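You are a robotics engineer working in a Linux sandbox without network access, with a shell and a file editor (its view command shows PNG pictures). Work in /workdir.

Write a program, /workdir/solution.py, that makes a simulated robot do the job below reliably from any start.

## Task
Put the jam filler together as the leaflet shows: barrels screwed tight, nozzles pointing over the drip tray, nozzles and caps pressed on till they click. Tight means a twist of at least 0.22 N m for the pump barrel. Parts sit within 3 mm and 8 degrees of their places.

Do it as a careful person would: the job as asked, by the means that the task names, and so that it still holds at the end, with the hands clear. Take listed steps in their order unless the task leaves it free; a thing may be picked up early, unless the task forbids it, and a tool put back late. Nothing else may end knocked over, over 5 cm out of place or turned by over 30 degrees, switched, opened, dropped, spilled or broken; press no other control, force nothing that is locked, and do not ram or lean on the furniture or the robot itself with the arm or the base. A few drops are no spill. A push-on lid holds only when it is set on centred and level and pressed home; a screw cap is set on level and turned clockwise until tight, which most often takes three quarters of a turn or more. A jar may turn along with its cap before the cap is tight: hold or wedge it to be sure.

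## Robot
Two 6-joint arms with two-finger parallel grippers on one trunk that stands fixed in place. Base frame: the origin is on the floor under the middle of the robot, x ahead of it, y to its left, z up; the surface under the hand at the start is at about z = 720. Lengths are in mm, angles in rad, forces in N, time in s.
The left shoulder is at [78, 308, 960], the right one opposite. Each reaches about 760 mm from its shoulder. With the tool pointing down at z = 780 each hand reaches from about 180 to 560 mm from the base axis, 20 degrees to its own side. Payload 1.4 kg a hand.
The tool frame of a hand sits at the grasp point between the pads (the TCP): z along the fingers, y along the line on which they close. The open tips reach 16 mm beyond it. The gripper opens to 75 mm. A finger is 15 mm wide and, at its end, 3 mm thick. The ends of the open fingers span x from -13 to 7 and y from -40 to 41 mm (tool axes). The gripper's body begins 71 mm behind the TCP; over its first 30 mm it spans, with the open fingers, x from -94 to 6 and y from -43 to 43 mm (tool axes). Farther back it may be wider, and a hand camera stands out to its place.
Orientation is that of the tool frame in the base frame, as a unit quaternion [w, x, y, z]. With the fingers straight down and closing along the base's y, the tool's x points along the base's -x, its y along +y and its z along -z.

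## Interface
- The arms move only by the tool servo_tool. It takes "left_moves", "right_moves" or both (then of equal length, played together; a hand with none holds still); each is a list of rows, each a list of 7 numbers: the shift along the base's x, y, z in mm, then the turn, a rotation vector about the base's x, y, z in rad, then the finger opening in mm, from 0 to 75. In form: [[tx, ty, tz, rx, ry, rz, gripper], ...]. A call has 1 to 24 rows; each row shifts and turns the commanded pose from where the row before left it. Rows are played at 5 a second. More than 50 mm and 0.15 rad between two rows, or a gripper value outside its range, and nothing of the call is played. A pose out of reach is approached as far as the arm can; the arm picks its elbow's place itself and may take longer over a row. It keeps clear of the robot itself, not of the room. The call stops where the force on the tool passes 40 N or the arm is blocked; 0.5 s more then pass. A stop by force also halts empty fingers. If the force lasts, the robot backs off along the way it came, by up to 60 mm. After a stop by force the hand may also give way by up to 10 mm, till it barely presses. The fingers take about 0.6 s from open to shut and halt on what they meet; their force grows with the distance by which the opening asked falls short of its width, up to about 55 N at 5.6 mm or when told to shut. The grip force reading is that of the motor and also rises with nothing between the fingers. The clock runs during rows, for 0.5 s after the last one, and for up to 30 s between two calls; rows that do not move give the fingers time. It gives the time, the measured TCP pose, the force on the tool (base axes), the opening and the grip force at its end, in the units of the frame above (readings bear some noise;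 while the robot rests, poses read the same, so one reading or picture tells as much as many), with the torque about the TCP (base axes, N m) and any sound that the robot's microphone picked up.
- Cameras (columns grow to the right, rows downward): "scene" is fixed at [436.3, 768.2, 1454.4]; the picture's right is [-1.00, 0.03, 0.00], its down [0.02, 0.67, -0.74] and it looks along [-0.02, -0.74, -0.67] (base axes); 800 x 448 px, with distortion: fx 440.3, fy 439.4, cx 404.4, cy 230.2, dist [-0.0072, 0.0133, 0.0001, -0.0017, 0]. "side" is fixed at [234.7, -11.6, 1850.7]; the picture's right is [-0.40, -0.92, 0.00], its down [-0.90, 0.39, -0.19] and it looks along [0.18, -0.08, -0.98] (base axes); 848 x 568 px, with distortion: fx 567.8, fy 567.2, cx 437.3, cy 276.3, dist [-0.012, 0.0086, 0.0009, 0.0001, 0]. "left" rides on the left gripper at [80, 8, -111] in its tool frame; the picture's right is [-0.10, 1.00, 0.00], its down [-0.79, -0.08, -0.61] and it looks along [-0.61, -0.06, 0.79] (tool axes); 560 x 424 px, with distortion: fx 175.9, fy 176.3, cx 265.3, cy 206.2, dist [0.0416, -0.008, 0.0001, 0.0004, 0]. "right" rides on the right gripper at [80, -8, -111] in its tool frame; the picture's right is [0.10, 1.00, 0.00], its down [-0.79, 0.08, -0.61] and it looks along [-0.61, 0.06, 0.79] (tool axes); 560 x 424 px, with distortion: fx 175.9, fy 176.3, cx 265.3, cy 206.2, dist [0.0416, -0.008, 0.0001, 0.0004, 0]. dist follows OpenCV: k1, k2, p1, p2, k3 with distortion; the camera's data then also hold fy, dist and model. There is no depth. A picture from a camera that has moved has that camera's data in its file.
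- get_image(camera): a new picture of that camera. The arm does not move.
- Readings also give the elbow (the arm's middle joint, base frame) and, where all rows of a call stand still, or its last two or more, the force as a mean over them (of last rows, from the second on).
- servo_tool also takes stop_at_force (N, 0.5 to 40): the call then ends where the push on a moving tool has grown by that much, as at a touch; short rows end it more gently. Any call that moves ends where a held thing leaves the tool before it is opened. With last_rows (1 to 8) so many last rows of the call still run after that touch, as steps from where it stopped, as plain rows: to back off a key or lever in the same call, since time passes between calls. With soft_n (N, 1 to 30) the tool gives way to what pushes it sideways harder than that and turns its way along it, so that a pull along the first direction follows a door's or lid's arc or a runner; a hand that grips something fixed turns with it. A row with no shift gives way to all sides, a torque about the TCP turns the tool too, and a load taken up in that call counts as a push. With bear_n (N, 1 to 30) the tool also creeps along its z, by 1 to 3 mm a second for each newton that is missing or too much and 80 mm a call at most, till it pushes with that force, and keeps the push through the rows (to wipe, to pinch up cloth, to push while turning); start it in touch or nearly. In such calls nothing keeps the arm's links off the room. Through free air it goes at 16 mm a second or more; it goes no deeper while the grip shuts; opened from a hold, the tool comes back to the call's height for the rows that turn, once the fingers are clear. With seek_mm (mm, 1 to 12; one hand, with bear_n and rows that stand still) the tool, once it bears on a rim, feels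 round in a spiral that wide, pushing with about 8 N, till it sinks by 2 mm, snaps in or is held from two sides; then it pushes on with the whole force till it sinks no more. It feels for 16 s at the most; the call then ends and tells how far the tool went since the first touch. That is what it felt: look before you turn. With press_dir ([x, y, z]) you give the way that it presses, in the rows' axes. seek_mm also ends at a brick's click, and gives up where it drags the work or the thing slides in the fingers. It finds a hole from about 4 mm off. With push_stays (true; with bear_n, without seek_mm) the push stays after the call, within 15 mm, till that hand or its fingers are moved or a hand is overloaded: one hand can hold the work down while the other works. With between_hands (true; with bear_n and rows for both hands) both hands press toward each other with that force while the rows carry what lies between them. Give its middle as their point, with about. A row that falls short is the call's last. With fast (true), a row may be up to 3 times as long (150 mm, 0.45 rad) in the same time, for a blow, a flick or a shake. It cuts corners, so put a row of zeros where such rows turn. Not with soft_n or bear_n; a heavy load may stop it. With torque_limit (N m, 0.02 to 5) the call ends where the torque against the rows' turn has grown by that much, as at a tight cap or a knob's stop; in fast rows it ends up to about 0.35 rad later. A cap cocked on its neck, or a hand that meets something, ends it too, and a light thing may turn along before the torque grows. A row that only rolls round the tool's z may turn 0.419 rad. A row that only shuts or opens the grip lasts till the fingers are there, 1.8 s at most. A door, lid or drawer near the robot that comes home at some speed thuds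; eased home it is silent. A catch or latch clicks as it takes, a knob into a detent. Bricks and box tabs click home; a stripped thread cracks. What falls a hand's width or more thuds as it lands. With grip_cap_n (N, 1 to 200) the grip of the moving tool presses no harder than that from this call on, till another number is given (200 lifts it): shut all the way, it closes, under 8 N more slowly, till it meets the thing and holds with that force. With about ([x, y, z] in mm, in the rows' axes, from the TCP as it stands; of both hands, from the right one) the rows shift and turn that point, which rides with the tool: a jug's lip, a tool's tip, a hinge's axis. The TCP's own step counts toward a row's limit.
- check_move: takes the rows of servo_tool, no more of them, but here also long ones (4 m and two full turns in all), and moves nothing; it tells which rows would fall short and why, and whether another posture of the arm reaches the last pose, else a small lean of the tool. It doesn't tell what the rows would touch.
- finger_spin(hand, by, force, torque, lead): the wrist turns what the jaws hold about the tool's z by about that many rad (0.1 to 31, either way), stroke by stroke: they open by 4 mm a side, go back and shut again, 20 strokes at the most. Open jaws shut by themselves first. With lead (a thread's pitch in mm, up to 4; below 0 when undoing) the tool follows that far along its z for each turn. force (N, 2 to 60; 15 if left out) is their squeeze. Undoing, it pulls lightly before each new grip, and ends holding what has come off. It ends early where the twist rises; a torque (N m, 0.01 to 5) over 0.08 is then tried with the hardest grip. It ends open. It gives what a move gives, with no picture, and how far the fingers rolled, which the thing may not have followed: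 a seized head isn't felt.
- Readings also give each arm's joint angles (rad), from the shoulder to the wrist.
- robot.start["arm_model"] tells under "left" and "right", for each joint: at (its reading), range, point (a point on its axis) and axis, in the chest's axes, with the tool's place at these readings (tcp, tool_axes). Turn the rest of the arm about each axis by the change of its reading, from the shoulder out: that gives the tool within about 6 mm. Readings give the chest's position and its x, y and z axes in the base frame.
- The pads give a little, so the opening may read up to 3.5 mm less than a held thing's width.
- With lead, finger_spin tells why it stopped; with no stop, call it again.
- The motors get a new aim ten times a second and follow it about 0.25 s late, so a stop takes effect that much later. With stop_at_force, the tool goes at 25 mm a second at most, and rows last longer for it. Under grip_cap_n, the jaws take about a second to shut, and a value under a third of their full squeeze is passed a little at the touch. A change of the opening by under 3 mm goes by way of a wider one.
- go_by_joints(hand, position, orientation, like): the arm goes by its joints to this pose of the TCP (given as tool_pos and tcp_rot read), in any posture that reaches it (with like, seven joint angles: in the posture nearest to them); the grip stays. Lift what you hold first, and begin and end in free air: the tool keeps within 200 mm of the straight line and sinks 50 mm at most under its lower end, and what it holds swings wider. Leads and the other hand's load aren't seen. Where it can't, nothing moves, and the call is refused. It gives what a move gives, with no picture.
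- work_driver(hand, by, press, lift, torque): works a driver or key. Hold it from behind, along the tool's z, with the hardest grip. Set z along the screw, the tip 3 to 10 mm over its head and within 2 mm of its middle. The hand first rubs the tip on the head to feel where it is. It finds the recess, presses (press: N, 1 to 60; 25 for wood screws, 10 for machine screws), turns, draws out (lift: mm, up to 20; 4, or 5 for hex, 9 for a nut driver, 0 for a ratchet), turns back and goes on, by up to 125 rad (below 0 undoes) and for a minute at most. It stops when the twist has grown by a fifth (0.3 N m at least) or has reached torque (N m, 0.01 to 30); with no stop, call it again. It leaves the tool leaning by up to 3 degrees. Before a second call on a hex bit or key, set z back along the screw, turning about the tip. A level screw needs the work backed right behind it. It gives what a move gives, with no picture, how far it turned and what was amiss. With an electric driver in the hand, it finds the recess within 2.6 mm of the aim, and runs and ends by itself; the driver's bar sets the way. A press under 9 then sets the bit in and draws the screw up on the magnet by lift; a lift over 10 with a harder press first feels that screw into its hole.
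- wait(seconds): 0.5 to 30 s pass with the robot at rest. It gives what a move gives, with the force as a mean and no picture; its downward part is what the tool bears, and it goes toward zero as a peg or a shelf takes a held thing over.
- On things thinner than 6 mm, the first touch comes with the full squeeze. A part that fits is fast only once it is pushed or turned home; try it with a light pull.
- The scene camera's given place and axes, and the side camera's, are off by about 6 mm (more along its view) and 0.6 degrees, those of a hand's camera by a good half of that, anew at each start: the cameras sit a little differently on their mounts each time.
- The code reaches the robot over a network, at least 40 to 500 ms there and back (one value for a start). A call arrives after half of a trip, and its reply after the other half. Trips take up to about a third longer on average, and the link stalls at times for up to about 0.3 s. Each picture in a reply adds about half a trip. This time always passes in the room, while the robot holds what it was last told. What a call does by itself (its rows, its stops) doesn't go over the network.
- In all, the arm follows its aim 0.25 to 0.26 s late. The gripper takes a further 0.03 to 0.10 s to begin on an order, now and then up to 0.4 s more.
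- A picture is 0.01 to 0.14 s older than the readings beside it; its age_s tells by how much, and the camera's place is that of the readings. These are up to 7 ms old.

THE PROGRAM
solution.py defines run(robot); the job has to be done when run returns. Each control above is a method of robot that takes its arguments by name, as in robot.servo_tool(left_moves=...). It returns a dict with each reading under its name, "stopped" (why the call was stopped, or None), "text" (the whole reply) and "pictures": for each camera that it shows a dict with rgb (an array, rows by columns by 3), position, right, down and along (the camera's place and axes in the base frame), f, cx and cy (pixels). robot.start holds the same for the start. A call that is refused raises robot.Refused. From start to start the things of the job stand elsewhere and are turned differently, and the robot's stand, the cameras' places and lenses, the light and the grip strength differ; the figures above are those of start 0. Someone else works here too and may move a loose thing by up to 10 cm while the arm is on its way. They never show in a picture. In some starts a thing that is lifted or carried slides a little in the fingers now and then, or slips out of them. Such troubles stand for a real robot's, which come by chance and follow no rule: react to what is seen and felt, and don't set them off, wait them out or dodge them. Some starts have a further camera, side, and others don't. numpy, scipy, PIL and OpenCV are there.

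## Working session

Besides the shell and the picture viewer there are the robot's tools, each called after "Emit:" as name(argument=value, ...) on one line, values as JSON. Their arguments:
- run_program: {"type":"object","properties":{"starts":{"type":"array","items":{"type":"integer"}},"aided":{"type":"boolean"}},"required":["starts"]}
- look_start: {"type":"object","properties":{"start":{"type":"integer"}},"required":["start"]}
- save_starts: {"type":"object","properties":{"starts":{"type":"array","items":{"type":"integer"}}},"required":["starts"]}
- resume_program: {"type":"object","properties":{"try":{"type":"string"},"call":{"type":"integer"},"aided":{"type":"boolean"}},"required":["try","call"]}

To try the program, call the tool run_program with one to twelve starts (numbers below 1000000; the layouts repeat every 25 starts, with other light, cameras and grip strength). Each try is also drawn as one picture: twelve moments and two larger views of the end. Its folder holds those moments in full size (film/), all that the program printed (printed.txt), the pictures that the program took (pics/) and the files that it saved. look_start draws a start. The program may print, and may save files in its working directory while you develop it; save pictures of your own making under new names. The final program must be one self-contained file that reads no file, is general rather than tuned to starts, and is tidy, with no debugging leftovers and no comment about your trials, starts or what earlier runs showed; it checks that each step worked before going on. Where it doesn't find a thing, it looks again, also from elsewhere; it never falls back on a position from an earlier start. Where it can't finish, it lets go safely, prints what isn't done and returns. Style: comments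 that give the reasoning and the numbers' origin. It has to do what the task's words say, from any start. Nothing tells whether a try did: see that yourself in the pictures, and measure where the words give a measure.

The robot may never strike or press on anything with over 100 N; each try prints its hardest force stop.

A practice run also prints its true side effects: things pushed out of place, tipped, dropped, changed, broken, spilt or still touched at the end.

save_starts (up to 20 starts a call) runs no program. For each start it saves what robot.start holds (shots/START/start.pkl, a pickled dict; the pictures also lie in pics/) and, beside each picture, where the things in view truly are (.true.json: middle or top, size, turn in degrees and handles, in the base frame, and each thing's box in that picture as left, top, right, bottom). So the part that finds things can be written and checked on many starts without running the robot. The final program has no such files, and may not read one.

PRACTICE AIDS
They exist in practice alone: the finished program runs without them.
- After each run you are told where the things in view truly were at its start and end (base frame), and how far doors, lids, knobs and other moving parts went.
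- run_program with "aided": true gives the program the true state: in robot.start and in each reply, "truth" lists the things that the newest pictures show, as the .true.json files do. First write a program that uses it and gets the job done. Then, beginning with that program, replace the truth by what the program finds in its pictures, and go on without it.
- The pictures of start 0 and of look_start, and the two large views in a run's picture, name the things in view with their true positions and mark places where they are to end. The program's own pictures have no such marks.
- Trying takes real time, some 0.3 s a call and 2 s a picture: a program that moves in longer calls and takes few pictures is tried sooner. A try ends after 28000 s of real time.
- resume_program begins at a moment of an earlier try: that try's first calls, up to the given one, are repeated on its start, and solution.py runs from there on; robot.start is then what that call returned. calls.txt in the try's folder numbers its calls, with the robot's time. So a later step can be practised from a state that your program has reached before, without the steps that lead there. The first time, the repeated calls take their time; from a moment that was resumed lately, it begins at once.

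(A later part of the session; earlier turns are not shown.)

```bash
cd /workdir/dev; cat > kin.py <<'EOF'
import numpy as np, cv2
np.set_printoptions(precision=3,suppress=True,linewidth=170)
def rotv(v): return cv2.Rodrigues(np.asarray(v,float))[0]
def logR(R):
    from scipy.spatial.transform import Rotation as Rot
    return Rot.from_matrix(R).as_rotvec()
def q2R(q):
    w,x,y,z=np.array(q)/np.linalg.norm(q)
    return np.array([[1-2*(y*y+z*z),2*(x*y-w*z),2*(x*z+w*y)],[2*(x*y+w*z),1-2*(x*x+z*z),2*(y*z-w*x)],[2*(x*z-w*y),2*(y*z+w*x),1-2*(x*x+y*y)]])
DOWN=np.diag([-1.,1,-1])
REF=np.array([0,0,np.pi/2,np.pi/2,np.pi/2,0])
LO=np.array([-2.583,-1.536,0.035,-1.536,0.035,-2.059]);HI=np.array([3.019,2.059,3.054,1.536,3.107,2.059])
def model(h):
    s=1 if h=='left' else -1
    P=np.array([[60,300*s,919.1],[80,300*s,960],[80,300*s,1224],[325,300*s,1284],[364.5,300*s,1210],[325,300*s,1174.7]])
    A=np.array([[0,0,-s],[0,1,0],[0,1,0],[0,1,0],[s,0,0],[0,0,s]],float)
    return P,A,np.array([281,300*s,1043.7])
def fk(h,q,full=False):
    P,A,tcp=model(h); R=np.eye(3);t=np.zeros(3);ps=[];ax=[];Rs=[];ts=[]
    for i in range(6):
        ps.append(R@P[i]+t);ax.append(R@A[i])
        Ri=rotv(A[i]*(q[i]-REF[i])); t=t+R@(P[i]-Ri@P[i]); R=R@Ri; Rs.append(R); ts.append(t)
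    if full: return R@tcp+t,R@DOWN,np.array(ps),np.array(ax),Rs,ts
    return R@tcp+t,R@DOWN
def jac(h,q):
    p,R,ps,ax,_,_=fk(h,q,True)
    return np.vstack([np.cross(ax,p-ps).T,ax.T])
def ik(h,p,R,q0=None,it=30):
    q=np.array([0,0.6,1.2,1.0,1.57,0.]) if q0 is None else np.array(q0,float)
    for _ in range(it):
        p1,R1=fk(h,q); e=np.r_[p-p1,200*logR(R@R1.T)]
        if np.linalg.norm(e)<1e-3: break
        J=jac(h,q); J[3:]*=200
        dq=np.linalg.solve(J.T@J+4*np.eye(6),J.T@e); dq*=min(1,0.5/np.abs(dq).max())
        q=np.clip(q+dq,LO,HI)
    return q,np.linalg.norm(e)
def j6(r,h): return np.delete(np.array(r[h+'_joint angles']),2)
class Cam:
    def __init__(s,p):
        s.t=np.array(p['position'],float); R=np.array([p['right'],p['down'],p['along']],float).T
        u,_,v=np.linalg.svd(R); s.R=u@v
        s.K=np.array([[p['f'],0,p['cx']],[0,p.get('fy',p['f']),p['cy']],[0,0,1]]); s.d=np.array(p.get('dist',np.zeros(5)),float); s.rgb=p.get('rgb')
    def proj(s,X):
        c=(np.asarray(X,float)-s.t)@s.R; x=c[...,0]/c[...,2];y=c[...,1]/c[...,2]; r2=x*x+y*y; k1,k2,p1,p2,k3=s.d
        f=1+r2*(k1+r2*(k2+r2*k3))
        return np.stack([s.K[0,0]*(x*f+2*p1*x*y+p2*(r2+2*x*x))+s.K[0,2],s.K[1,1]*(y*f+p1*(r2+2*y*y)+2*p2*x*y)+s.K[1,2]],-1)
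    def ray(s,uv):
        uv=np.asarray(uv,float); n=cv2.undistortPointsIter(uv.reshape(-1,1,2),s.K,s.d,None,None,(3,30,1e-9)).reshape(uv.shape)
        d=np.concatenate([n,np.ones(uv.shape[:-1]+(1,))],-1)@s.R.T
        return d/np.linalg.norm(d,axis=-1,keepdims=True)
    def onz(s,uv,z):
        d=s.ray(uv); return s.t+d*((z-s.t[2])/d[...,2])[...,None]
def ortho(cam,z,x0,x1,y0,y1,res=1.0):
    xs=np.arange(x1,x0,-res);ys=np.arange(y1,y0,-res)
    X=np.stack([xs[:,None]+0*ys[None],ys[None]+0*xs[:,None],np.full((len(xs),len(ys)),float(z))],-1)
    uv=cam.proj(X).astype(np.float32); uv[((X-cam.t)@cam.R[:,2])<1]=-10
    return cv2.remap(cam.rgb,uv[...,0],uv[...,1],cv2.INTER_CUBIC)
def save(fn,rgb,gain=1.7,scale=1):
    im=np.clip(rgb[:,:,::-1]*float(gain),0,255).astype(np.uint8)
    if scale!=1: im=cv2.resize(im,None,fx=scale,fy=scale,interpolation=cv2.INTER_CUBIC)
    cv2.imwrite(fn,im)
EOF
python3 -c "
from kin import *
import pickle
L=pickle.load(open('../runs/004_start0/log.pkl','rb'))
for k,r in L:
    if k=='go':
        p,R=fk('right',j6(r,'right')); print(p-r['right_tool_pos'],logR(R@q2R(r['right_tcp_rot']).T))
ims=[]
for s in range(25):
    d=pickle.load(open(f'../shots/{s}/start.pkl','rb'))
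    im=ortho(Cam(d['pictures']['scene']),740,200,850,-520,680,3.2).copy()
    cv2.putText(im,str(s),(5,20),0,0.7,(255,255,0),2)
    for y in (300,-300): cv2.circle(im,(int((680-y)/3.2),int((850-60)/3.2)),int(487/3.2),(255,255,0),1)
    ims.append(im)
save('/tmp/a.png',np.vstack([np.hstack(ims[i*5:i*5+5]) for i in range(5)]))
"
```

```text
[ 0.283 -0.238  0.078] [ 0.    -0.002  0.   ]
[-0.208 -0.015 -0.278] [ 0.001 -0.     0.   ]
[ 0.064 -0.29   0.104] [ 0.001 -0.001 -0.001]
[ 0.128 -0.443 -0.313] [-0.002  0.001 -0.001]
[0.266 0.134 0.022] [-0.001 -0.001 -0.   ]
[ 0.438 -0.476  0.533] [ 0.    -0.001 -0.003]
[ 0.385 -0.45  -0.138] [-0.    -0.    -0.001]
```

View /tmp/a.png

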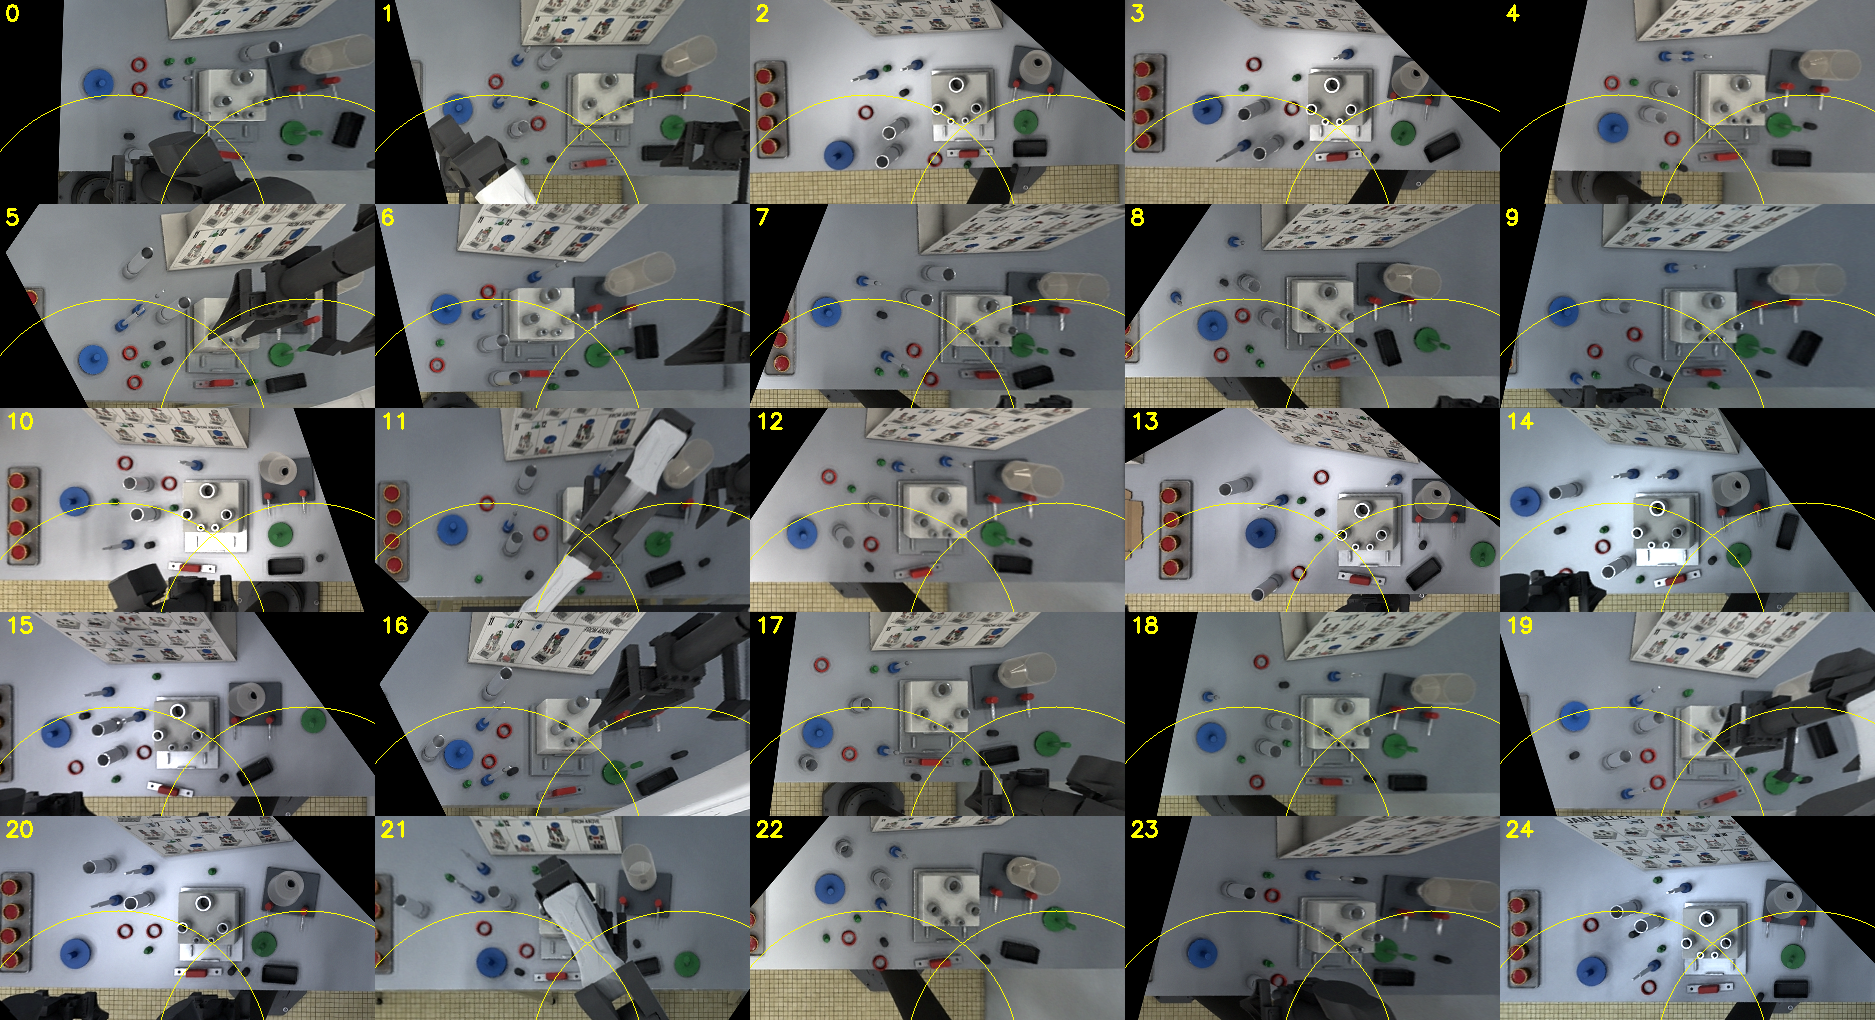

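```bash
cd /workdir && cat > solution.py <<'EOF'
import sys; sys.path.insert(0,'/workdir/dev')
from kin import *
import pickle,time
LOG=[]
def run(robot):
    h='right'
    S={}
    def note(tag,r):
        p,R=S['p'],S['R']; qc,e=ik(h,p,R,j6(r,h))
        qm,_=ik(h,np.array(r[h+'_tool_pos']),q2R(r[h+'_tcp_rot']),j6(r,h))
        LOG.append((tag,p.copy(),R.copy(),{k:v for k,v in r.items() if k not in('pictures','truth')}))
        print(tag,np.round(p,1),np.round(np.array(r[h+'_tool_pos'])-p,1),'dq mrad',np.round(1000*(j6(r,h)-qc)),r[h+'_ft_force'],r[h+'_torque'],r['stopped'],r['time_s'])
    def path(poses,tag,**kw):
        rows=[]
        for p,R in poses:
            rows.append([*map(float,p-S['p']),*map(float,logR(R@S['R'].T)),75.]); S['p']=np.array(p,float);S['R']=R
        r=robot.servo_tool(**{h+'_moves':rows},**kw); note(tag,r); return r
    def jpath(qs,tag): return path([fk(h,q) for q in qs],tag)
    R=rotv([0,0,0.5])@rotv([0,-0.4,0])@DOWN; p=np.array([480.,-80,900])
    from scipy.spatial.transform import Rotation as Rot
    qq=Rot.from_matrix(R).as_quat(); 
    r=robot.go_by_joints(hand=h,position=p.tolist(),orientation=[qq[3],*qq[:3]]); print(r['text'])
    S['p']=p;S['R']=R; note('gbj',r)
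    for i in range(3): path([(S['p'],S['R'])]*2,'zero')
    r=robot.wait(seconds=3); note('wait',r)
    q0,_=ik(h,p,R,j6(r,h)); print(q0)
    for j in range(6):
        q=q0.copy()
        for d in [8]*5+[-8]*10+[8]*5:
            q[j]+=d*1e-3; jpath([q],f'j{j} {d}')
    for rep in range(3):
        qs=[q0+ (-1)**k*0.05*(1-k/12)*np.ones(6)*0.6 for k in range(12)]+[q0]
        jpath(qs,'dither')
        qs=sum([[q0+ (-1)**k*0.05*(1-k/10)*np.ones(6)*0.6]*2 for k in range(10)],[])+[q0]
        jpath(qs,'dither2')
    pickle.dump(LOG,open('log.pkl','wb'))
EOF
```

```text
(no output)
```

Emit:
run_program(starts=[0])

```text
start 0: the program crashed; ended at 117 s after 126 calls; force stops 0; side effects: none; picture: runs/005_start0/film.png
truly, at the start (base frame, mm): drip tray middle [428.0, -446.0, 729.0], turned 161.0 degrees; pump valve middle [651.0, 127.0, 730.0], turned 143.0 degrees; seal ring middle [562.0, 221.0, 724.0], turned 20.0 degrees; piston middle [477.0, 92.0, 769.0], turned -19.0 degrees; pump valve middle [653.0, 61.0, 730.0], turned 76.0 degrees; seal ring middle [642.0, 222.0, 724.0], turned -45.0 degrees; piston middle [580.0, 140.0, 769.0], turned 22.0 degrees; push bar middle [349.0, -51.0, 732.0], turned -97.0 degrees; jam hopper middle [643.0, -284.0, 787.0], turned -77.0 degrees; follower plate middle [419.0, -278.0, 750.0], turned 171.0 degrees; hopper lid middle [578.0, 357.0, 736.0], turned -137.0 degrees; pump barrel middle [674.0, -129.0, 755.0], turned -10.0 degrees; piston cap middle [410.0, 259.0, 731.0], turned -8.0 degrees; filling nozzle middle [531.0, -253.0, 747.0], turned -77.0 degrees; pump barrel middle [347.0, 246.0, 755.0], turned -29.0 degrees; piston cap middle [340.0, -274.0, 731.0], turned 107.0 degrees
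truly, at the end (base frame, mm): drip tray middle [428.0, -446.0, 729.0], turned 161.0 degrees; pump valve middle [651.0, 127.0, 730.0], turned 143.0 degrees; seal ring middle [562.0, 221.0, 724.0], turned 20.0 degrees; piston middle [477.0, 92.0, 769.0], turned -19.0 degrees; pump valve middle [653.0, 61.0, 730.0], turned 76.0 degrees; seal ring middle [642.0, 222.0, 724.0], turned -45.0 degrees; piston middle [580.0, 140.0, 769.0], turned 22.0 degrees; push bar middle [349.0, -51.0, 732.0], turned -97.0 degrees; jam hopper middle [643.0, -284.0, 787.0], turned -77.0 degrees; follower plate middle [419.0, -278.0, 750.0], turned 171.0 degrees; hopper lid middle [578.0, 357.0, 736.0], turned -137.0 degrees; pump barrel middle [674.0, -129.0, 755.0], turned -10.0 degrees; piston cap middle [410.0, 259.0, 731.0], turned -8.0 degrees; filling nozzle middle [531.0, -253.0, 747.0], turned -77.0 degrees; pump barrel middle [347.0, 246.0, 755.0], turned -29.0 degrees; piston cap middle [340.0, -274.0, 731.0], turned 107.0 degrees
0] None 105.2
j5 -8 [479.7 -79.4 900. ] [-2.  -0.3 -2. ] dq mrad [-2. -1.  9. -4. -4. 10.] [3.0, 1.1, 0.2] [-0.01, 0.04, -0.03] None 106.1
j5 -8 [479.8 -79.7 900. ] [-0.2  1.3 -0.4] dq mrad [ 0.  1.  2. -4. -4. 11.] [-2.5, -1.7, -0.6] [0.03, 0.01, -0.02] None 107.0
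j5 -8 [480. -80. 900.] [-0.3  1.5 -0.3] dq mrad [ 0.  1.  0. -3. -4. 17.] [-1.9, -0.5, -0.7] [0.01, 0.05, 0.01] None 107.9
j5 -8 [480.2 -80.3 900. ] [ 0.5  0.2 -0. ] dq mrad [-2.  1.  0. -3. -4. 11.] [-1.5, -0.6, -2.0] [-0.01, -0.03, 0.01] None 108.8
j5 -8 [480.3 -80.6 900. ] [ 0.6  0.  -0. ] dq mrad [-2.  1.  0. -3. -4.  9.] [-0.9, -1.0, -1.0] [0.01, -0.02, -0.04] None 109.7
j5 -8 [480.5 -80.9 900. ] [0.7 0.3 0.1] dq mrad [-2.  1. -2. -3. -4.  8.] [-2.2, -1.7, -0.5] [0.02, -0.03, -0.02] None 110.5
j5 -8 [480.7 -81.2 900. ] [0.7 1.1 0.5] dq mrad [-2.  1. -3. -3. -4. 14.] [-2.9, -2.2, -1.3] [0.03, 0.0, -0.01] None 111.5
j5 -8 [480.9 -81.5 900. ] [0.9 1.3 0.9] dq mrad [-2.  1. -3. -3. -4. 13.] [-2.3, -1.2, -0.7] [-0.02, -0.03, -0.02] None 112.3
j5 8 [480.7 -81.2 900. ] [0.9 1.1 0.9] dq mrad [ 0.  1. -3. -3. -4.  4.] [-0.5, 0.7, 0.9] [0.01, -0.01, -0.04] None 113.2
j5 8 [480.5 -80.9 900. ] [0.4 1.3 0.3] dq mrad [ 1.  1. -2. -3. -2. -3.] [0.8, 0.7, 1.0] [0.07, 0.0, -0.02] None 114.1
j5 8 [480.3 -80.6 900. ] [-0.6  0.4 -0.9] dq mrad [  1.  -1.   4.  -4.  -4. -11.] [2.9, 1.1, 0.6] [0.0, -0.02, 0.01] None 115.1
j5 8 [480.2 -80.3 900. ] [0.7 0.8 0.1] dq mrad [  1.   1.  -2.  -3.  -2. -13.] [-3.1, -1.6, -0.9] [0.01, 0.03, 0.03] None 116.0
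j5 8 [480. -80. 900.] [2.2 1.1 1.5] dq mrad [  0.   2.  -9.  -1.  -4. -13.] [0.2, -0.1, 1.3] [0.0, 0.0, 0.04] None 116.9
Traceback (most recent call last):
  File "solution.py", line 33, in run
    jpath(qs,'dither')
    ~~~~~^^^^^^^^^^^^^
  File "solution.py", line 18, in jpath
    def jpath(qs,tag): return path([fk(h,q) for q in qs],tag)
                              ~~~~^^^^^^^^^^^^^^^^^^^^^^^^^^^
  File "solution.py", line 17, in path
    r=robot.servo_tool(**{h+'_moves':rows},**kw); note(tag,r); return r
Refused: row 2 steps farther than a row can; nothing moved
```

```bash
cd /workdir; head -22 runs/005_start0/printed.txt | grep -v -E '^(left|chest)'; grep -E '^(zero|wait|gbj)' runs/005_start0/printed.txt | cut -c1-150; grep -E '^j[0-4]' runs/005_start0/printed.txt | sed -E 's/^(j. -?8) \[[^]]*\]/\1/; s/\] \[[^]]*\] None.*/]/' | awk 'NR<=60 || NR%2==0' | cut -c1-100
```

```text
time_s: 1.6
right_tool_pos: [469.1, -83.3, 899.3]
right_tcp_rot: [0.172, -0.226, 0.957, 0.05]
right_ft_force: [-2.5, -0.9, 0.2]
right_torque: [-0.04, 0.05, -0.04]
right_width: 75.2
right_grasp_force: 0.0
right_joint angles: [0.48, 0.604, 0.0, 1.356, 0.822, 1.559, 0.019]
right_elbow: [211.6, -220.7, 1178.0]
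gbj [480. -80. 900.] [-10.9  -3.3  -0.7] dq mrad [-2. -8.  7. 41. -5. 36.] [-2.5, -0.9, 0.2] [-0.04, 0.05, -0.04] None 1.6
zero [480. -80. 900.] [-3.1 -0.5  0.6] dq mrad [ 0. -5.  4. 10. -5. 10.] [-3.6, -1.8, -0.5] [0.0, 0.02, -0.02] None 2.7
zero [480. -80. 900.] [-3.  -0.5  0.6] dq mrad [ 0. -5.  4. 10. -5. 10.] [-3.3, -1.3, -0.2] [-0.01, 0.05, -0.03] None 3.8
gbj [480. -80. 900.] [-10.9  -3.3  -0.7] dq mrad [-2. -8.  7. 41. -5. 36.] [-2.5, -0.9, 0.2] [-0.04, 0.05, -0.04] None 1.6
zero [480. -80. 900.] [-3.1 -0.5  0.6] dq mrad [ 0. -5.  4. 10. -5. 10.] [-3.6, -1.8, -0.5] [0.0, 0.02, -0.02] None 2.7
zero [480. -80. 900.] [-3.  -0.5  0.6] dq mrad [ 0. -5.  4. 10. -5. 10.] [-3.3, -1.3, -0.2] [-0.01, 0.05, -0.03] None 3.8
zero [480. -80. 900.] [-2.9 -0.5  0.7] dq mrad [ 0. -5.  4. 10. -5. 10.] [-3.8, -0.6, -0.1] [0.0, 0.06, -0.01] None 4.8
wait [480. -80. 900.] [-2.7 -0.4  0.7] dq mrad [ 0. -5.  2. 10. -4. 10.] [-1.5, -1.4, -1.3] [0.0, 0.05, -0.01] None 8.5
j0 8 [-1.7 -1.3  1.1] dq mrad [-3. -5.  2. 10. -5.  7.] [-2.0, -1.5, 0.5]
j0 8 [-1.5 -1.2  1.3] dq mrad [-4. -5.  0.  8. -5.  7.] [0.2, -0.7, 1.7]
j0 8 [-1.4 -0.5  0.9] dq mrad [-3. -5.  4.  3. -5.  7.] [1.3, 0.3, 0.9]
j0 8 [-1.4 -0.3  0.7] dq mrad [-1. -5.  4.  3. -2.  7.] [-1.7, -1.1, -0.4]
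j0 8 [-0.8 -0.4  0.6] dq mrad [-2. -3.  2.  3. -4.  7.] [-3.5, -1.2, -0.7]
j0 -8 [-1.7  0.9  0.6] dq mrad [ 1. -3.  2.  3. -4.  5.] [-2.4, -2.1, 0.1]
j0 -8 [-0.7  0.8  1.4] dq mrad [ 0. -3. -2.  3. -4.  5.] [-2.2, -1.1, -0.4]
j0 -8 [-0.5  2.   1.1] dq mrad [ 3. -1. -5.  3. -2.  5.] [-3.6, -1.7, -0.6]
j0 -8 [-0.6  0.9  0.9] dq mrad [ 0. -1. -2.  3. -4.  7.] [-0.3, 0.3, 0.7]
j0 -8 [-0.6  0.5  0.2] dq mrad [ 0. -1. -2.  3. -4.  5.] [-1.0, -0.4, 0.7]
j0 -8 [-0.4  0.7  0.3] dq mrad [-1.  1. -3.  3. -4.  5.] [-0.4, 0.8, 0.9]
j0 -8 [-0.6  0.4 -0. ] dq mrad [ 0.  1. -2.  3. -4.  5.] [-0.1, 0.6, 0.5]
j0 -8 [-2.2 -0.6 -2.5] dq mrad [-1.  1.  7.  1. -2.  5.] [-0.4, -0.4, -1.1]
j0 -8 [-1.8 -0.5 -2. ] dq mrad [-1.  1.  5.  1. -2.  5.] [2.2, 0.6, 0.6]
j0 -8 [-1.9 -0.3 -2. ] dq mrad [ 0.  1.  5.  1. -2.  5.] [1.5, 0.8, -0.6]
j0 8 [-1.6 -1.  -2. ] dq mrad [-1. -1.  7.  1. -2.  5.] [1.0, 1.5, 0.1]
j0 8 [-1.9 -0.6 -1.8] dq mrad [-1. -1.  7.  1. -2.  5.] [2.7, 0.5, 0.6]
j0 8 [-1.3 -1.2 -1.6] dq mrad [-2. -1.  7.  1. -2.  5.] [-1.5, 0.0, 0.1]
j0 8 [-1.2 -1.1 -1.3] dq mrad [-1. -1.  5.  1. -2.  5.] [-1.2, -1.5, -1.5]
j0 8 [-1.  -1.3 -1.1] dq mrad [-4. -1.  5. -1. -2.  5.] [0.5, 0.8, 0.2]
j1 8 [-1.1 -0.9  1.4] dq mrad [-2. -9.  7. -1. -4.  5.] [0.4, 0.8, 0.5]
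j1 8 [-1.7 -0.6  2.5] dq mrad [  0. -12.   9.  -1.  -2.   5.] [-0.4, -0.4, 1.4]
j1 8 [-0.6  0.2  1.4] dq mrad [ 0. -4.  2.  1. -2.  5.] [-2.9, -1.9, 0.2]
j1 8 [-0.7  0.5  2.3] dq mrad [ 0. -7.  4.  1. -2.  5.] [-1.3, -2.0, -0.1]
j1 8 [-0.5  0.1  1.4] dq mrad [ 0. -4.  2.  1. -2.  5.] [-3.2, -1.1, -0.1]
j1 -8 [-2.5 -0.2 -2.5] dq mrad [ 1.  2.  7. -1. -2.  5.] [3.8, 1.5, -0.3]
j1 -8 [-2.8 -1.  -3.8] dq mrad [ 0.  1. 11. -1. -2.  5.] [3.9, 1.9, -0.3]
j1 -8 [ 0.4  0.1 -3.1] dq mrad [-2.  9. -3. -1. -2.  5.] [-0.2, 0.7, -1.6]
j1 -8 [-0.6 -0.6 -4.3] dq mrad [-2.  8.  2. -1. -2.  3.] [0.2, 0.7, -2.5]
j1 -8 [-1.6 -1.  -2.9] dq mrad [-2.  1.  9. -3. -2.  5.] [3.9, 1.6, 0.3]
j1 -8 [ 0.3  0.1 -3.1] dq mrad [-2.  9. -2. -3. -2.  5.] [-0.2, 0.6, -1.5]
j1 -8 [ 0.6  0.5 -2.8] dq mrad [-2.  8. -3. -1. -2.  3.] [1.6, 0.3, -1.9]
j1 -8 [ 0.7  0.1 -2.8] dq mrad [-2.  7. -2. -1. -2.  5.] [1.7, 0.0, -0.8]
j1 -8 [ 0.5  0.5 -2.9] dq mrad [-2.  8. -3. -1. -2.  5.] [2.2, 1.7, -0.8]
j1 -8 [ 2.9  1.3 -2.1] dq mrad [ -2.  14. -16.   1.  -2.   5.] [-0.4, -0.2, -1.4]
j1 8 [-0.8 -0.2 -3.1] dq mrad [-2.  5.  2.  1. -2.  5.] [3.0, 1.5, 1.5]
j1 8 [-0.2 -0.2  0.2] dq mrad [-2. -2.  0.  1. -2.  5.] [-2.2, -1.1, -0.8]
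j1 8 [-0.5  1.1  2.2] dq mrad [ 1. -6.  0.  1. -2.  5.] [-2.2, -1.1, 0.5]
j1 8 [0.8 1.5 3.8] dq mrad [ 0. -5. -5.  1. -2.  5.] [-0.9, -0.3, 1.7]
j1 8 [-1.1 -0.   2.3] dq mrad [ 0. -8.  4.  1. -2.  5.] [-2.3, -1.3, -1.0]
j2 8 [1.2 1.6 2.1] dq mrad [ 0.  1. -8.  1. -2.  5.] [-2.9, -2.7, -0.5]
j2 8 [0.2 1.7 1.1] dq mrad [ 1.  1. -5.  1. -2.  5.] [1.0, -0.8, 1.8]
j2 8 [1.4 2.  1.4] dq mrad [  1.   2. -10.   1.  -2.   5.] [-2.8, -0.4, -0.7]
j2 8 [1.7 2.1 1.5] dq mrad [  1.   2. -11.   1.  -2.   5.] [-0.4, 0.8, 0.4]
j2 8 [2.2 1.9 1.8] dq mrad [  1.   2. -12.   1.  -2.   5.] [-0.3, -0.5, 0.8]
j2 -8 [ 0.2  1.  -0.4] dq mrad [ 0.  2. -4.  1. -2.  5.] [0.4, 1.0, -0.3]
j2 -8 [-0.7  1.2 -0.6] dq mrad [ 1.  2. -3.  1. -2.  5.] [0.1, 0.3, -0.3]
j2 -8 [-0.5  1.3 -0.8] dq mrad [ 1.  4. -4.  1. -2.  5.] [-2.9, -1.9, -0.8]
j2 -8 [-0.   0.6 -0.6] dq mrad [ 0.  4. -4.  1. -2.  5.] [-3.1, -0.3, -0.2]
j2 -8 [-0.4  0.1 -1.3] dq mrad [ 0.  2. -2.  1. -2.  5.] [-0.7, -0.7, -1.2]
j2 -8 [1.8 1.6 1.4] dq mrad [  0.   4. -11.   3.  -2.   5.] [-3.5, -1.6, -0.9]
j2 -8 [ 1.1 -0.2  0. ] dq mrad [-4.  4. -7.  1. -2.  5.] [-2.2, -1.3, -1.8]
j2 -8 [-1.4 -0.1 -2.1] dq mrad [ 0.  2.  1.  1. -2.  3.] [0.7, -0.7, -0.4]
j2 -8 [-0.9  0.3 -1.8] dq mrad [ 0.  2.  1.  1. -2.  5.] [1.6, 1.0, 0.5]
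j2 -8 [-0.7  0.5 -1.3] dq mrad [ 0.  2. -2.  1. -2.  5.] [-0.2, -0.2, -0.7]
j2 8 [-1.7 -0.  -1.9] dq mrad [ 0.  1.  4.  1. -2.  5.] [3.5, 2.2, -0.4]
j2 8 [-1.6  0.2 -1.6] dq mrad [ 0.  1.  3.  1. -2.  5.] [0.7, 0.7, 0.5]
j2 8 [-2.1 -0.4 -2.4] dq mrad [ 0. -1.  7.  1. -2.  5.] [4.2, 2.0, 0.8]
j2 8 [-1.5 -1.1 -2.1] dq mrad [-2. -1.  8. -1. -2.  5.] [-1.6, -0.3, -1.6]
j2 8 [-0.5 -1.  -0.8] dq mrad [-4. -1.  5. -1. -4.  3.] [1.6, -0.1, 0.1]
j3 8 [ 1.1  0.8 -0.9] dq mrad [  0.  -1.   5. -12.  -2.   5.] [-1.9, -1.8, -0.6]
j3 8 [ 1.5  1.4 -0. ] dq mrad [  0.  -1.   5. -14.  -2.   3.] [2.0, 0.7, 0.4]
j3 -8 [-0.9 -0.5 -0.4] dq mrad [-2. -1.  2.  2. -2.  3.] [0.7, 0.0, -0.2]
j3 -8 [-1.5 -1.8 -0.8] dq mrad [-4.  1.  0.  9. -2.  3.] [-1.2, -0.8, -0.6]
j3 -8 [-1.2 -0.1  0.9] dq mrad [ 0.  1. -5. 10. -2.  3.] [0.8, 0.1, 0.3]
j3 -8 [-2.1 -0.5 -2.5] dq mrad [ 0.  4.  0.  6. -2.  5.] [0.2, -1.0, 0.0]
j3 -8 [-2.  -0.6 -1.1] dq mrad [ 0.  4. -5. 12. -2.  5.] [2.5, 0.6, 0.7]
j3 8 [ 0.9  0.1 -1.3] dq mrad [-2.  4. -2. -4. -2.  5.] [-1.5, 0.0, -1.6]
j3 8 [ 1.8  2.1 -0.3] dq mrad [ 1.  2. -2. -9. -2.  5.] [3.1, 2.3, 0.1]
j3 8 [ 2.1  1.2 -0.3] dq mrad [ -2.   2.  -2. -11.  -2.   3.] [3.5, 1.8, -0.7]
j4 8 [ 1.   1.1 -1. ] dq mrad [ -4.   4.  -2.  -6. -11.   3.] [-1.6, -0.6, -2.0]
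j4 8 [ 1.1  1.7 -0.2] dq mrad [-2.  4. -5. -3. -9.  3.] [-2.2, -1.4, -0.9]
j4 -8 [ 0.5 -0.1 -1.3] dq mrad [ 0.  2.  0. -3.  1.  3.] [-1.6, 0.5, -0.8]
j4 -8 [ 0.5 -0.8 -1.8] dq mrad [ 0.  2.  2. -3. 10.  3.] [2.5, 0.6, 1.3]
j4 -8 [ 0.2 -1.6 -2.1] dq mrad [ 0.  2.  4. -3. 12.  3.] [-1.3, -0.1, -1.1]
j4 -8 [ 0.1 -1.6 -1.8] dq mrad [ 0.  2.  4. -3.  7.  3.] [2.9, 1.2, 1.3]
j4 -8 [-0.2 -1.6 -2.3] dq mrad [ 0.  2.  5. -3.  7.  3.] [0.4, -0.2, -0.6]
j4 8 [ 0.6 -0.4 -1. ] dq mrad [-2.  2. -2. -3.  2.  3.] [-0.3, -1.4, -0.1]
j4 8 [-1.9 -0.1 -2.1] dq mrad [-2. -1.  7. -3. -9.  3.] [2.2, 0.9, 0.4]
j4 8 [-1.4  1.1 -0.8] dq mrad [ -2.   1.   4.  -3. -12.   3.] [2.5, 0.8, -0.4]
```

```bash
cd /workdir && cat > dev/collect.py <<'EOF'
from kin import *
import pickle,time
from scipy.spatial.transform import Rotation as Rot
def tool(psi,th): return rotv([0,0,psi])@rotv([0,-th,0])@DOWN
PARK={'left':([200,480,960],tool(0.9,0)),'right':([200,-480,960],tool(-0.9,0))}
def strip(r): return {k:v for k,v in r.items() if k not in('pictures','truth')}
class C:
    def __init__(s,robot): s.r=robot; s.L=[]; s.q={h:j6(robot.start,h) for h in('left','right')}
    def go(s,h,p,R,g=75.):
        q,e=ik(h,np.array(p,float),R)
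        if e>0.5: print('unreach',h,p); return False
        qq=Rot.from_matrix(R).as_quat()
        try: r=s.r.go_by_joints(hand=h,position=list(map(float,p)),orientation=[qq[3],*qq[:3]],like=np.insert(q,2,0).tolist())
        except s.r.Refused as x: print('refused',x); return False
        s.last=s.r.servo_tool(**{h+'_moves':[[0,0,0,0,0,0,g]]*3}); s.qc=q
        if r['stopped'] or s.last['stopped']: print(r['stopped'],s.last['stopped'])
        return True
    def pic(s,c,tag=''):
        r=s.r.get_image(camera=c); s.L.append(dict(cam=c,pic=r['pictures'][c],read=strip(s.last),tag=tag,qc=s.qc))
    def save(s): pickle.dump(dict(L=s.L,start=s.r.start),open('log.pkl','wb'))
EOF
cat > solution.py <<'EOF'
import sys; sys.path.insert(0,'/workdir/dev')
from collect import *
def run(robot):
    t0=time.time()
    c=C(robot); rng=np.random.default_rng(1)
    T=robot.start['truth']
    hop=[t for t in T if t['name']=='jam hopper'][0]['centre']
    by=hop[1]+235
    for h in('left','right'): c.go(h,*PARK[h])
    c.pic('scene'); c.pic('side')
    for h in('left','right'):
        sg=1 if h=='left' else -1
        n=0
        while n<26:
            p=np.array([rng.uniform(400,600),by+rng.uniform(-60,200)*sg*(1 if sg>0 else 0.5),rng.uniform(865,930)])
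            rad=np.arctan2(p[1]-300*sg,p[0]-60)
            th=rng.uniform(0,0.6); psi=rad+rng.uniform(-1.3,1.3)
            q,e=ik(h,p,tool(psi,th))
            if e>0.1 or (q-LO).min()<0.06 or (HI-q).min()<0.06: continue
            if np.hypot(*(p[:2]-hop[:2]))<150: continue
            if c.go(h,p,tool(psi,th),[75.,75.,40.,20.,0.][n%5]): c.pic(h); n+=1
        c.go(h,*PARK[h])
    c.save(); print('real',t0,time.time())
EOF
```

```text
(no output)
```

Emit:
run_program(starts=[4,10,22], aided=true)

```text
start 4: the program ran to its end; ended at 160 s after 166 calls; force stops 0; side effects: none; picture: runs/006_start4/film.png
truly, at the start (base frame, mm): drip tray middle [346.0, -260.0, 729.0], turned -91.0 degrees; pump valve middle [317.0, 147.0, 730.0], turned -71.0 degrees; seal ring middle [404.0, 121.0, 724.0], turned 152.0 degrees; piston middle [672.0, 149.0, 769.0], turned 165.0 degrees; pump valve middle [587.0, 248.0, 730.0], turned 21.0 degrees; seal ring middle [583.0, 318.0, 724.0], turned -19.0 degrees; piston middle [672.0, 76.0, 769.0], turned -95.0 degrees; push bar middle [351.0, -44.0, 732.0], turned -84.0 degrees; jam hopper middle [650.0, -279.0, 787.0], turned -95.0 degrees; follower plate middle [451.0, -226.0, 750.0], turned -79.0 degrees; hopper lid middle [439.0, 315.0, 736.0], turned -88.0 degrees; pump barrel middle [566.0, 170.0, 755.0], turned -34.0 degrees; piston cap middle [312.0, 92.0, 731.0], turned 158.0 degrees; filling nozzle middle [553.0, -215.0, 747.0], turned -95.0 degrees; pump barrel middle [486.0, 203.0, 755.0], turned -160.0 degrees; piston cap middle [450.0, -318.0, 731.0], turned -110.0 degrees
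truly, at the end (base frame, mm): drip tray middle [346.0, -260.0, 729.0], turned -91.0 degrees; pump valve middle [317.0, 147.0, 730.0], turned -71.0 degrees; seal ring middle [404.0, 121.0, 724.0], turned 152.0 degrees; piston middle [672.0, 149.0, 769.0], turned 165.0 degrees; pump valve middle [587.0, 248.0, 730.0], turned 21.0 degrees; seal ring middle [583.0, 318.0, 724.0], turned -19.0 degrees; piston middle [672.0, 76.0, 769.0], turned -95.0 degrees; push bar middle [351.0, -44.0, 732.0], turned -84.0 degrees; jam hopper middle [650.0, -279.0, 787.0], turned -95.0 degrees; follower plate middle [451.0, -226.0, 750.0], turned -79.0 degrees; hopper lid middle [439.0, 315.0, 736.0], turned -88.0 degrees; pump barrel middle [566.0, 170.0, 755.0], turned -34.0 degrees; piston cap middle [312.0, 92.0, 731.0], turned 158.0 degrees; filling nozzle middle [553.0, -215.0, 747.0], turned -95.0 degrees; pump barrel middle [486.0, 203.0, 755.0], turned -160.0 degrees; piston cap middle [450.0, -318.0, 731.0], turned -110.0 degrees
real 1797880668.7726922 1797880799.1908612

start 10: the program ran to its end; ended at 162 s after 166 calls; force stops 1, the hardest at 40 N; side effects: none; picture: runs/006_start10/film.png
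truly, at the start (base frame, mm): drip tray middle [347.0, -225.0, 729.0], turned -88.0 degrees; pump valve middle [534.0, 138.0, 730.0], turned -62.0 degrees; seal ring middle [613.0, 157.0, 724.0], turned 52.0 degrees; piston middle [672.0, 64.0, 769.0], turned -94.0 degrees; pump valve middle [553.0, 333.0, 730.0], turned 32.0 degrees; seal ring middle [679.0, 301.0, 724.0], turned 98.0 degrees; piston middle [415.0, 286.0, 769.0], turned -176.0 degrees; push bar middle [342.0, 79.0, 732.0], turned 86.0 degrees; jam hopper middle [652.0, -225.0, 787.0], turned -85.0 degrees; follower plate middle [449.0, -206.0, 750.0], turned -88.0 degrees; hopper lid middle [554.0, 459.0, 736.0], turned 65.0 degrees; pump barrel middle [515.0, 210.0, 755.0], turned 68.0 degrees; piston cap middle [414.0, 214.0, 731.0], turned -114.0 degrees; filling nozzle middle [546.0, -178.0, 747.0], turned -85.0 degrees; pump barrel middle [610.0, 232.0, 755.0], turned 168.0 degrees; piston cap middle [374.0, -336.0, 731.0], turned -46.0 degrees
truly, at the end (base frame, mm): drip tray middle [347.0, -225.0, 729.0], turned -88.0 degrees; pump valve middle [534.0, 138.0, 730.0], turned -62.0 degrees; seal ring middle [613.0, 157.0, 724.0], turned 52.0 degrees; piston middle [672.0, 64.0, 769.0], turned -94.0 degrees; pump valve middle [553.0, 333.0, 730.0], turned 32.0 degrees; seal ring middle [679.0, 301.0, 724.0], turned 98.0 degrees; piston middle [415.0, 286.0, 769.0], turned -176.0 degrees; push bar middle [342.0, 79.0, 732.0], turned 86.0 degrees; jam hopper middle [652.0, -225.0, 787.0], turned -85.0 degrees; follower plate middle [449.0, -206.0, 750.0], turned -88.0 degrees; hopper lid middle [554.0, 459.0, 736.0], turned 65.0 degrees; pump barrel middle [515.0, 210.0, 755.0], turned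 68.0 degrees; piston cap middle [414.0, 214.0, 731.0], turned -114.0 degrees; filling nozzle middle [546.0, -178.0, 747.0], turned -85.0 degrees; pump barrel middle [610.0, 232.0, 755.0], turned 168.0 degrees; piston cap middle [374.0, -336.0, 731.0], turned -46.0 degrees
None stopped in row 3 (right hand): the force on the tool passed its limit at 40 N (the readings are from after the stop); the commanded pose is now the measured one
real 1797880668.7552638 1797880798.1340272

start 22: the program ran to its end; ended at 159 s after 166 calls; force stops 0; side effects: none; picture: runs/006_start22/film.png
truly, at the start (base frame, mm): drip tray middle [407.0, -192.0, 729.0], turned -101.0 degrees; pump valve middle [515.0, 332.0, 730.0], turned -92.0 degrees; seal ring middle [451.0, 359.0, 724.0], turned -74.0 degrees; piston middle [732.0, 210.0, 769.0], turned -175.0 degrees; pump valve middle [451.0, 432.0, 730.0], turned -35.0 degrees; seal ring middle [370.0, 258.0, 724.0], turned -127.0 degrees; piston middle [564.0, 256.0, 769.0], turned -67.0 degrees; push bar middle [376.0, 70.0, 732.0], turned 96.0 degrees; jam hopper middle [679.0, -160.0, 787.0], turned -95.0 degrees; follower plate middle [511.0, -313.0, 750.0], turned 74.0 degrees; hopper lid middle [612.0, 421.0, 736.0], turned 22.0 degrees; pump barrel middle [648.0, 262.0, 755.0], turned -55.0 degrees; piston cap middle [440.0, 246.0, 731.0], turned -81.0 degrees; filling nozzle middle [583.0, -97.0, 747.0], turned -95.0 degrees; pump barrel middle [745.0, 378.0, 755.0], turned -131.0 degrees; piston cap middle [385.0, -80.0, 731.0], turned -2.0 degrees
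truly, at the end (base frame, mm): drip tray middle [407.0, -192.0, 729.0], turned -101.0 degrees; pump valve middle [515.0, 332.0, 730.0], turned -92.0 degrees; seal ring middle [451.0, 359.0, 724.0], turned -74.0 degrees; piston middle [732.0, 210.0, 769.0], turned -175.0 degrees; pump valve middle [451.0, 432.0, 730.0], turned -35.0 degrees; seal ring middle [370.0, 258.0, 724.0], turned -127.0 degrees; piston middle [564.0, 256.0, 769.0], turned -67.0 degrees; push bar middle [376.0, 70.0, 732.0], turned 96.0 degrees; jam hopper middle [679.0, -160.0, 787.0], turned -95.0 degrees; follower plate middle [511.0, -313.0, 750.0], turned 74.0 degrees; hopper lid middle [612.0, 421.0, 736.0], turned 22.0 degrees; pump barrel middle [648.0, 262.0, 755.0], turned -55.0 degrees; piston cap middle [440.0, 246.0, 731.0], turned -81.0 degrees; filling nozzle middle [583.0, -97.0, 747.0], turned -95.0 degrees; pump barrel middle [745.0, 378.0, 755.0], turned -131.0 degrees; piston cap middle [385.0, -80.0, 731.0], turned -2.0 degrees
stopped (right hand): the arm was blocked; the commanded pose is now the measured one None
stopped (right hand): the arm was blocked; the commanded pose is now the measured one None
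real 1797880668.7128544 1797880802.5887094
```

```bash
cd /workdir/dev; python3 -c "
from kin import *
import pickle
for s in (10,22):
  D=pickle.load(open(f'../runs/006_start{s}/log.pkl','rb'))
  for i,l in enumerate(D['L']):
    h=l['cam']
    if h in('left','right'):
        e=j6(l['read'],h)-l['qc']
        if np.abs(e).max()>0.04: print(s,i,h,l['qc'],e,l['read'][h+'_tool_pos'],l['read'][h+'_ft_force'],l['read']['right_width'])
D=pickle.load(open(f'../runs/006_start4/log.pkl','rb'))
ims=[l['pic']['rgb'] for l in D['L'][2:]]
ims=ims[0:6]+ims[26:32]
save('/tmp/a.png',np.vstack([np.hstack(ims[i*3:i*3+3]) for i in range(4)]))
"
```

```text
10 40 right [ 0.394  1.272  0.242  1.317  1.193 -0.856] [-0.001 -0.028  0.2   -0.055  0.008  0.01 ] [546.0, -66.9, 834.3] [1.5, 1.0, -1.8] 39.8
22 5 left [0.509 1.123 0.457 1.386 2.135 1.25 ] [-0.001 -0.011  0.016 -0.044 -0.009 -0.009] [556.4, 82.9, 898.4] [-2.8, 2.5, -0.4] 75.0
22 8 left [0.288 0.947 0.692 1.44  1.634 0.785] [ 0.    -0.006  0.004 -0.045  0.007  0.011] [512.4, 145.0, 914.9] [-6.7, 0.7, -1.5] 75.0
```

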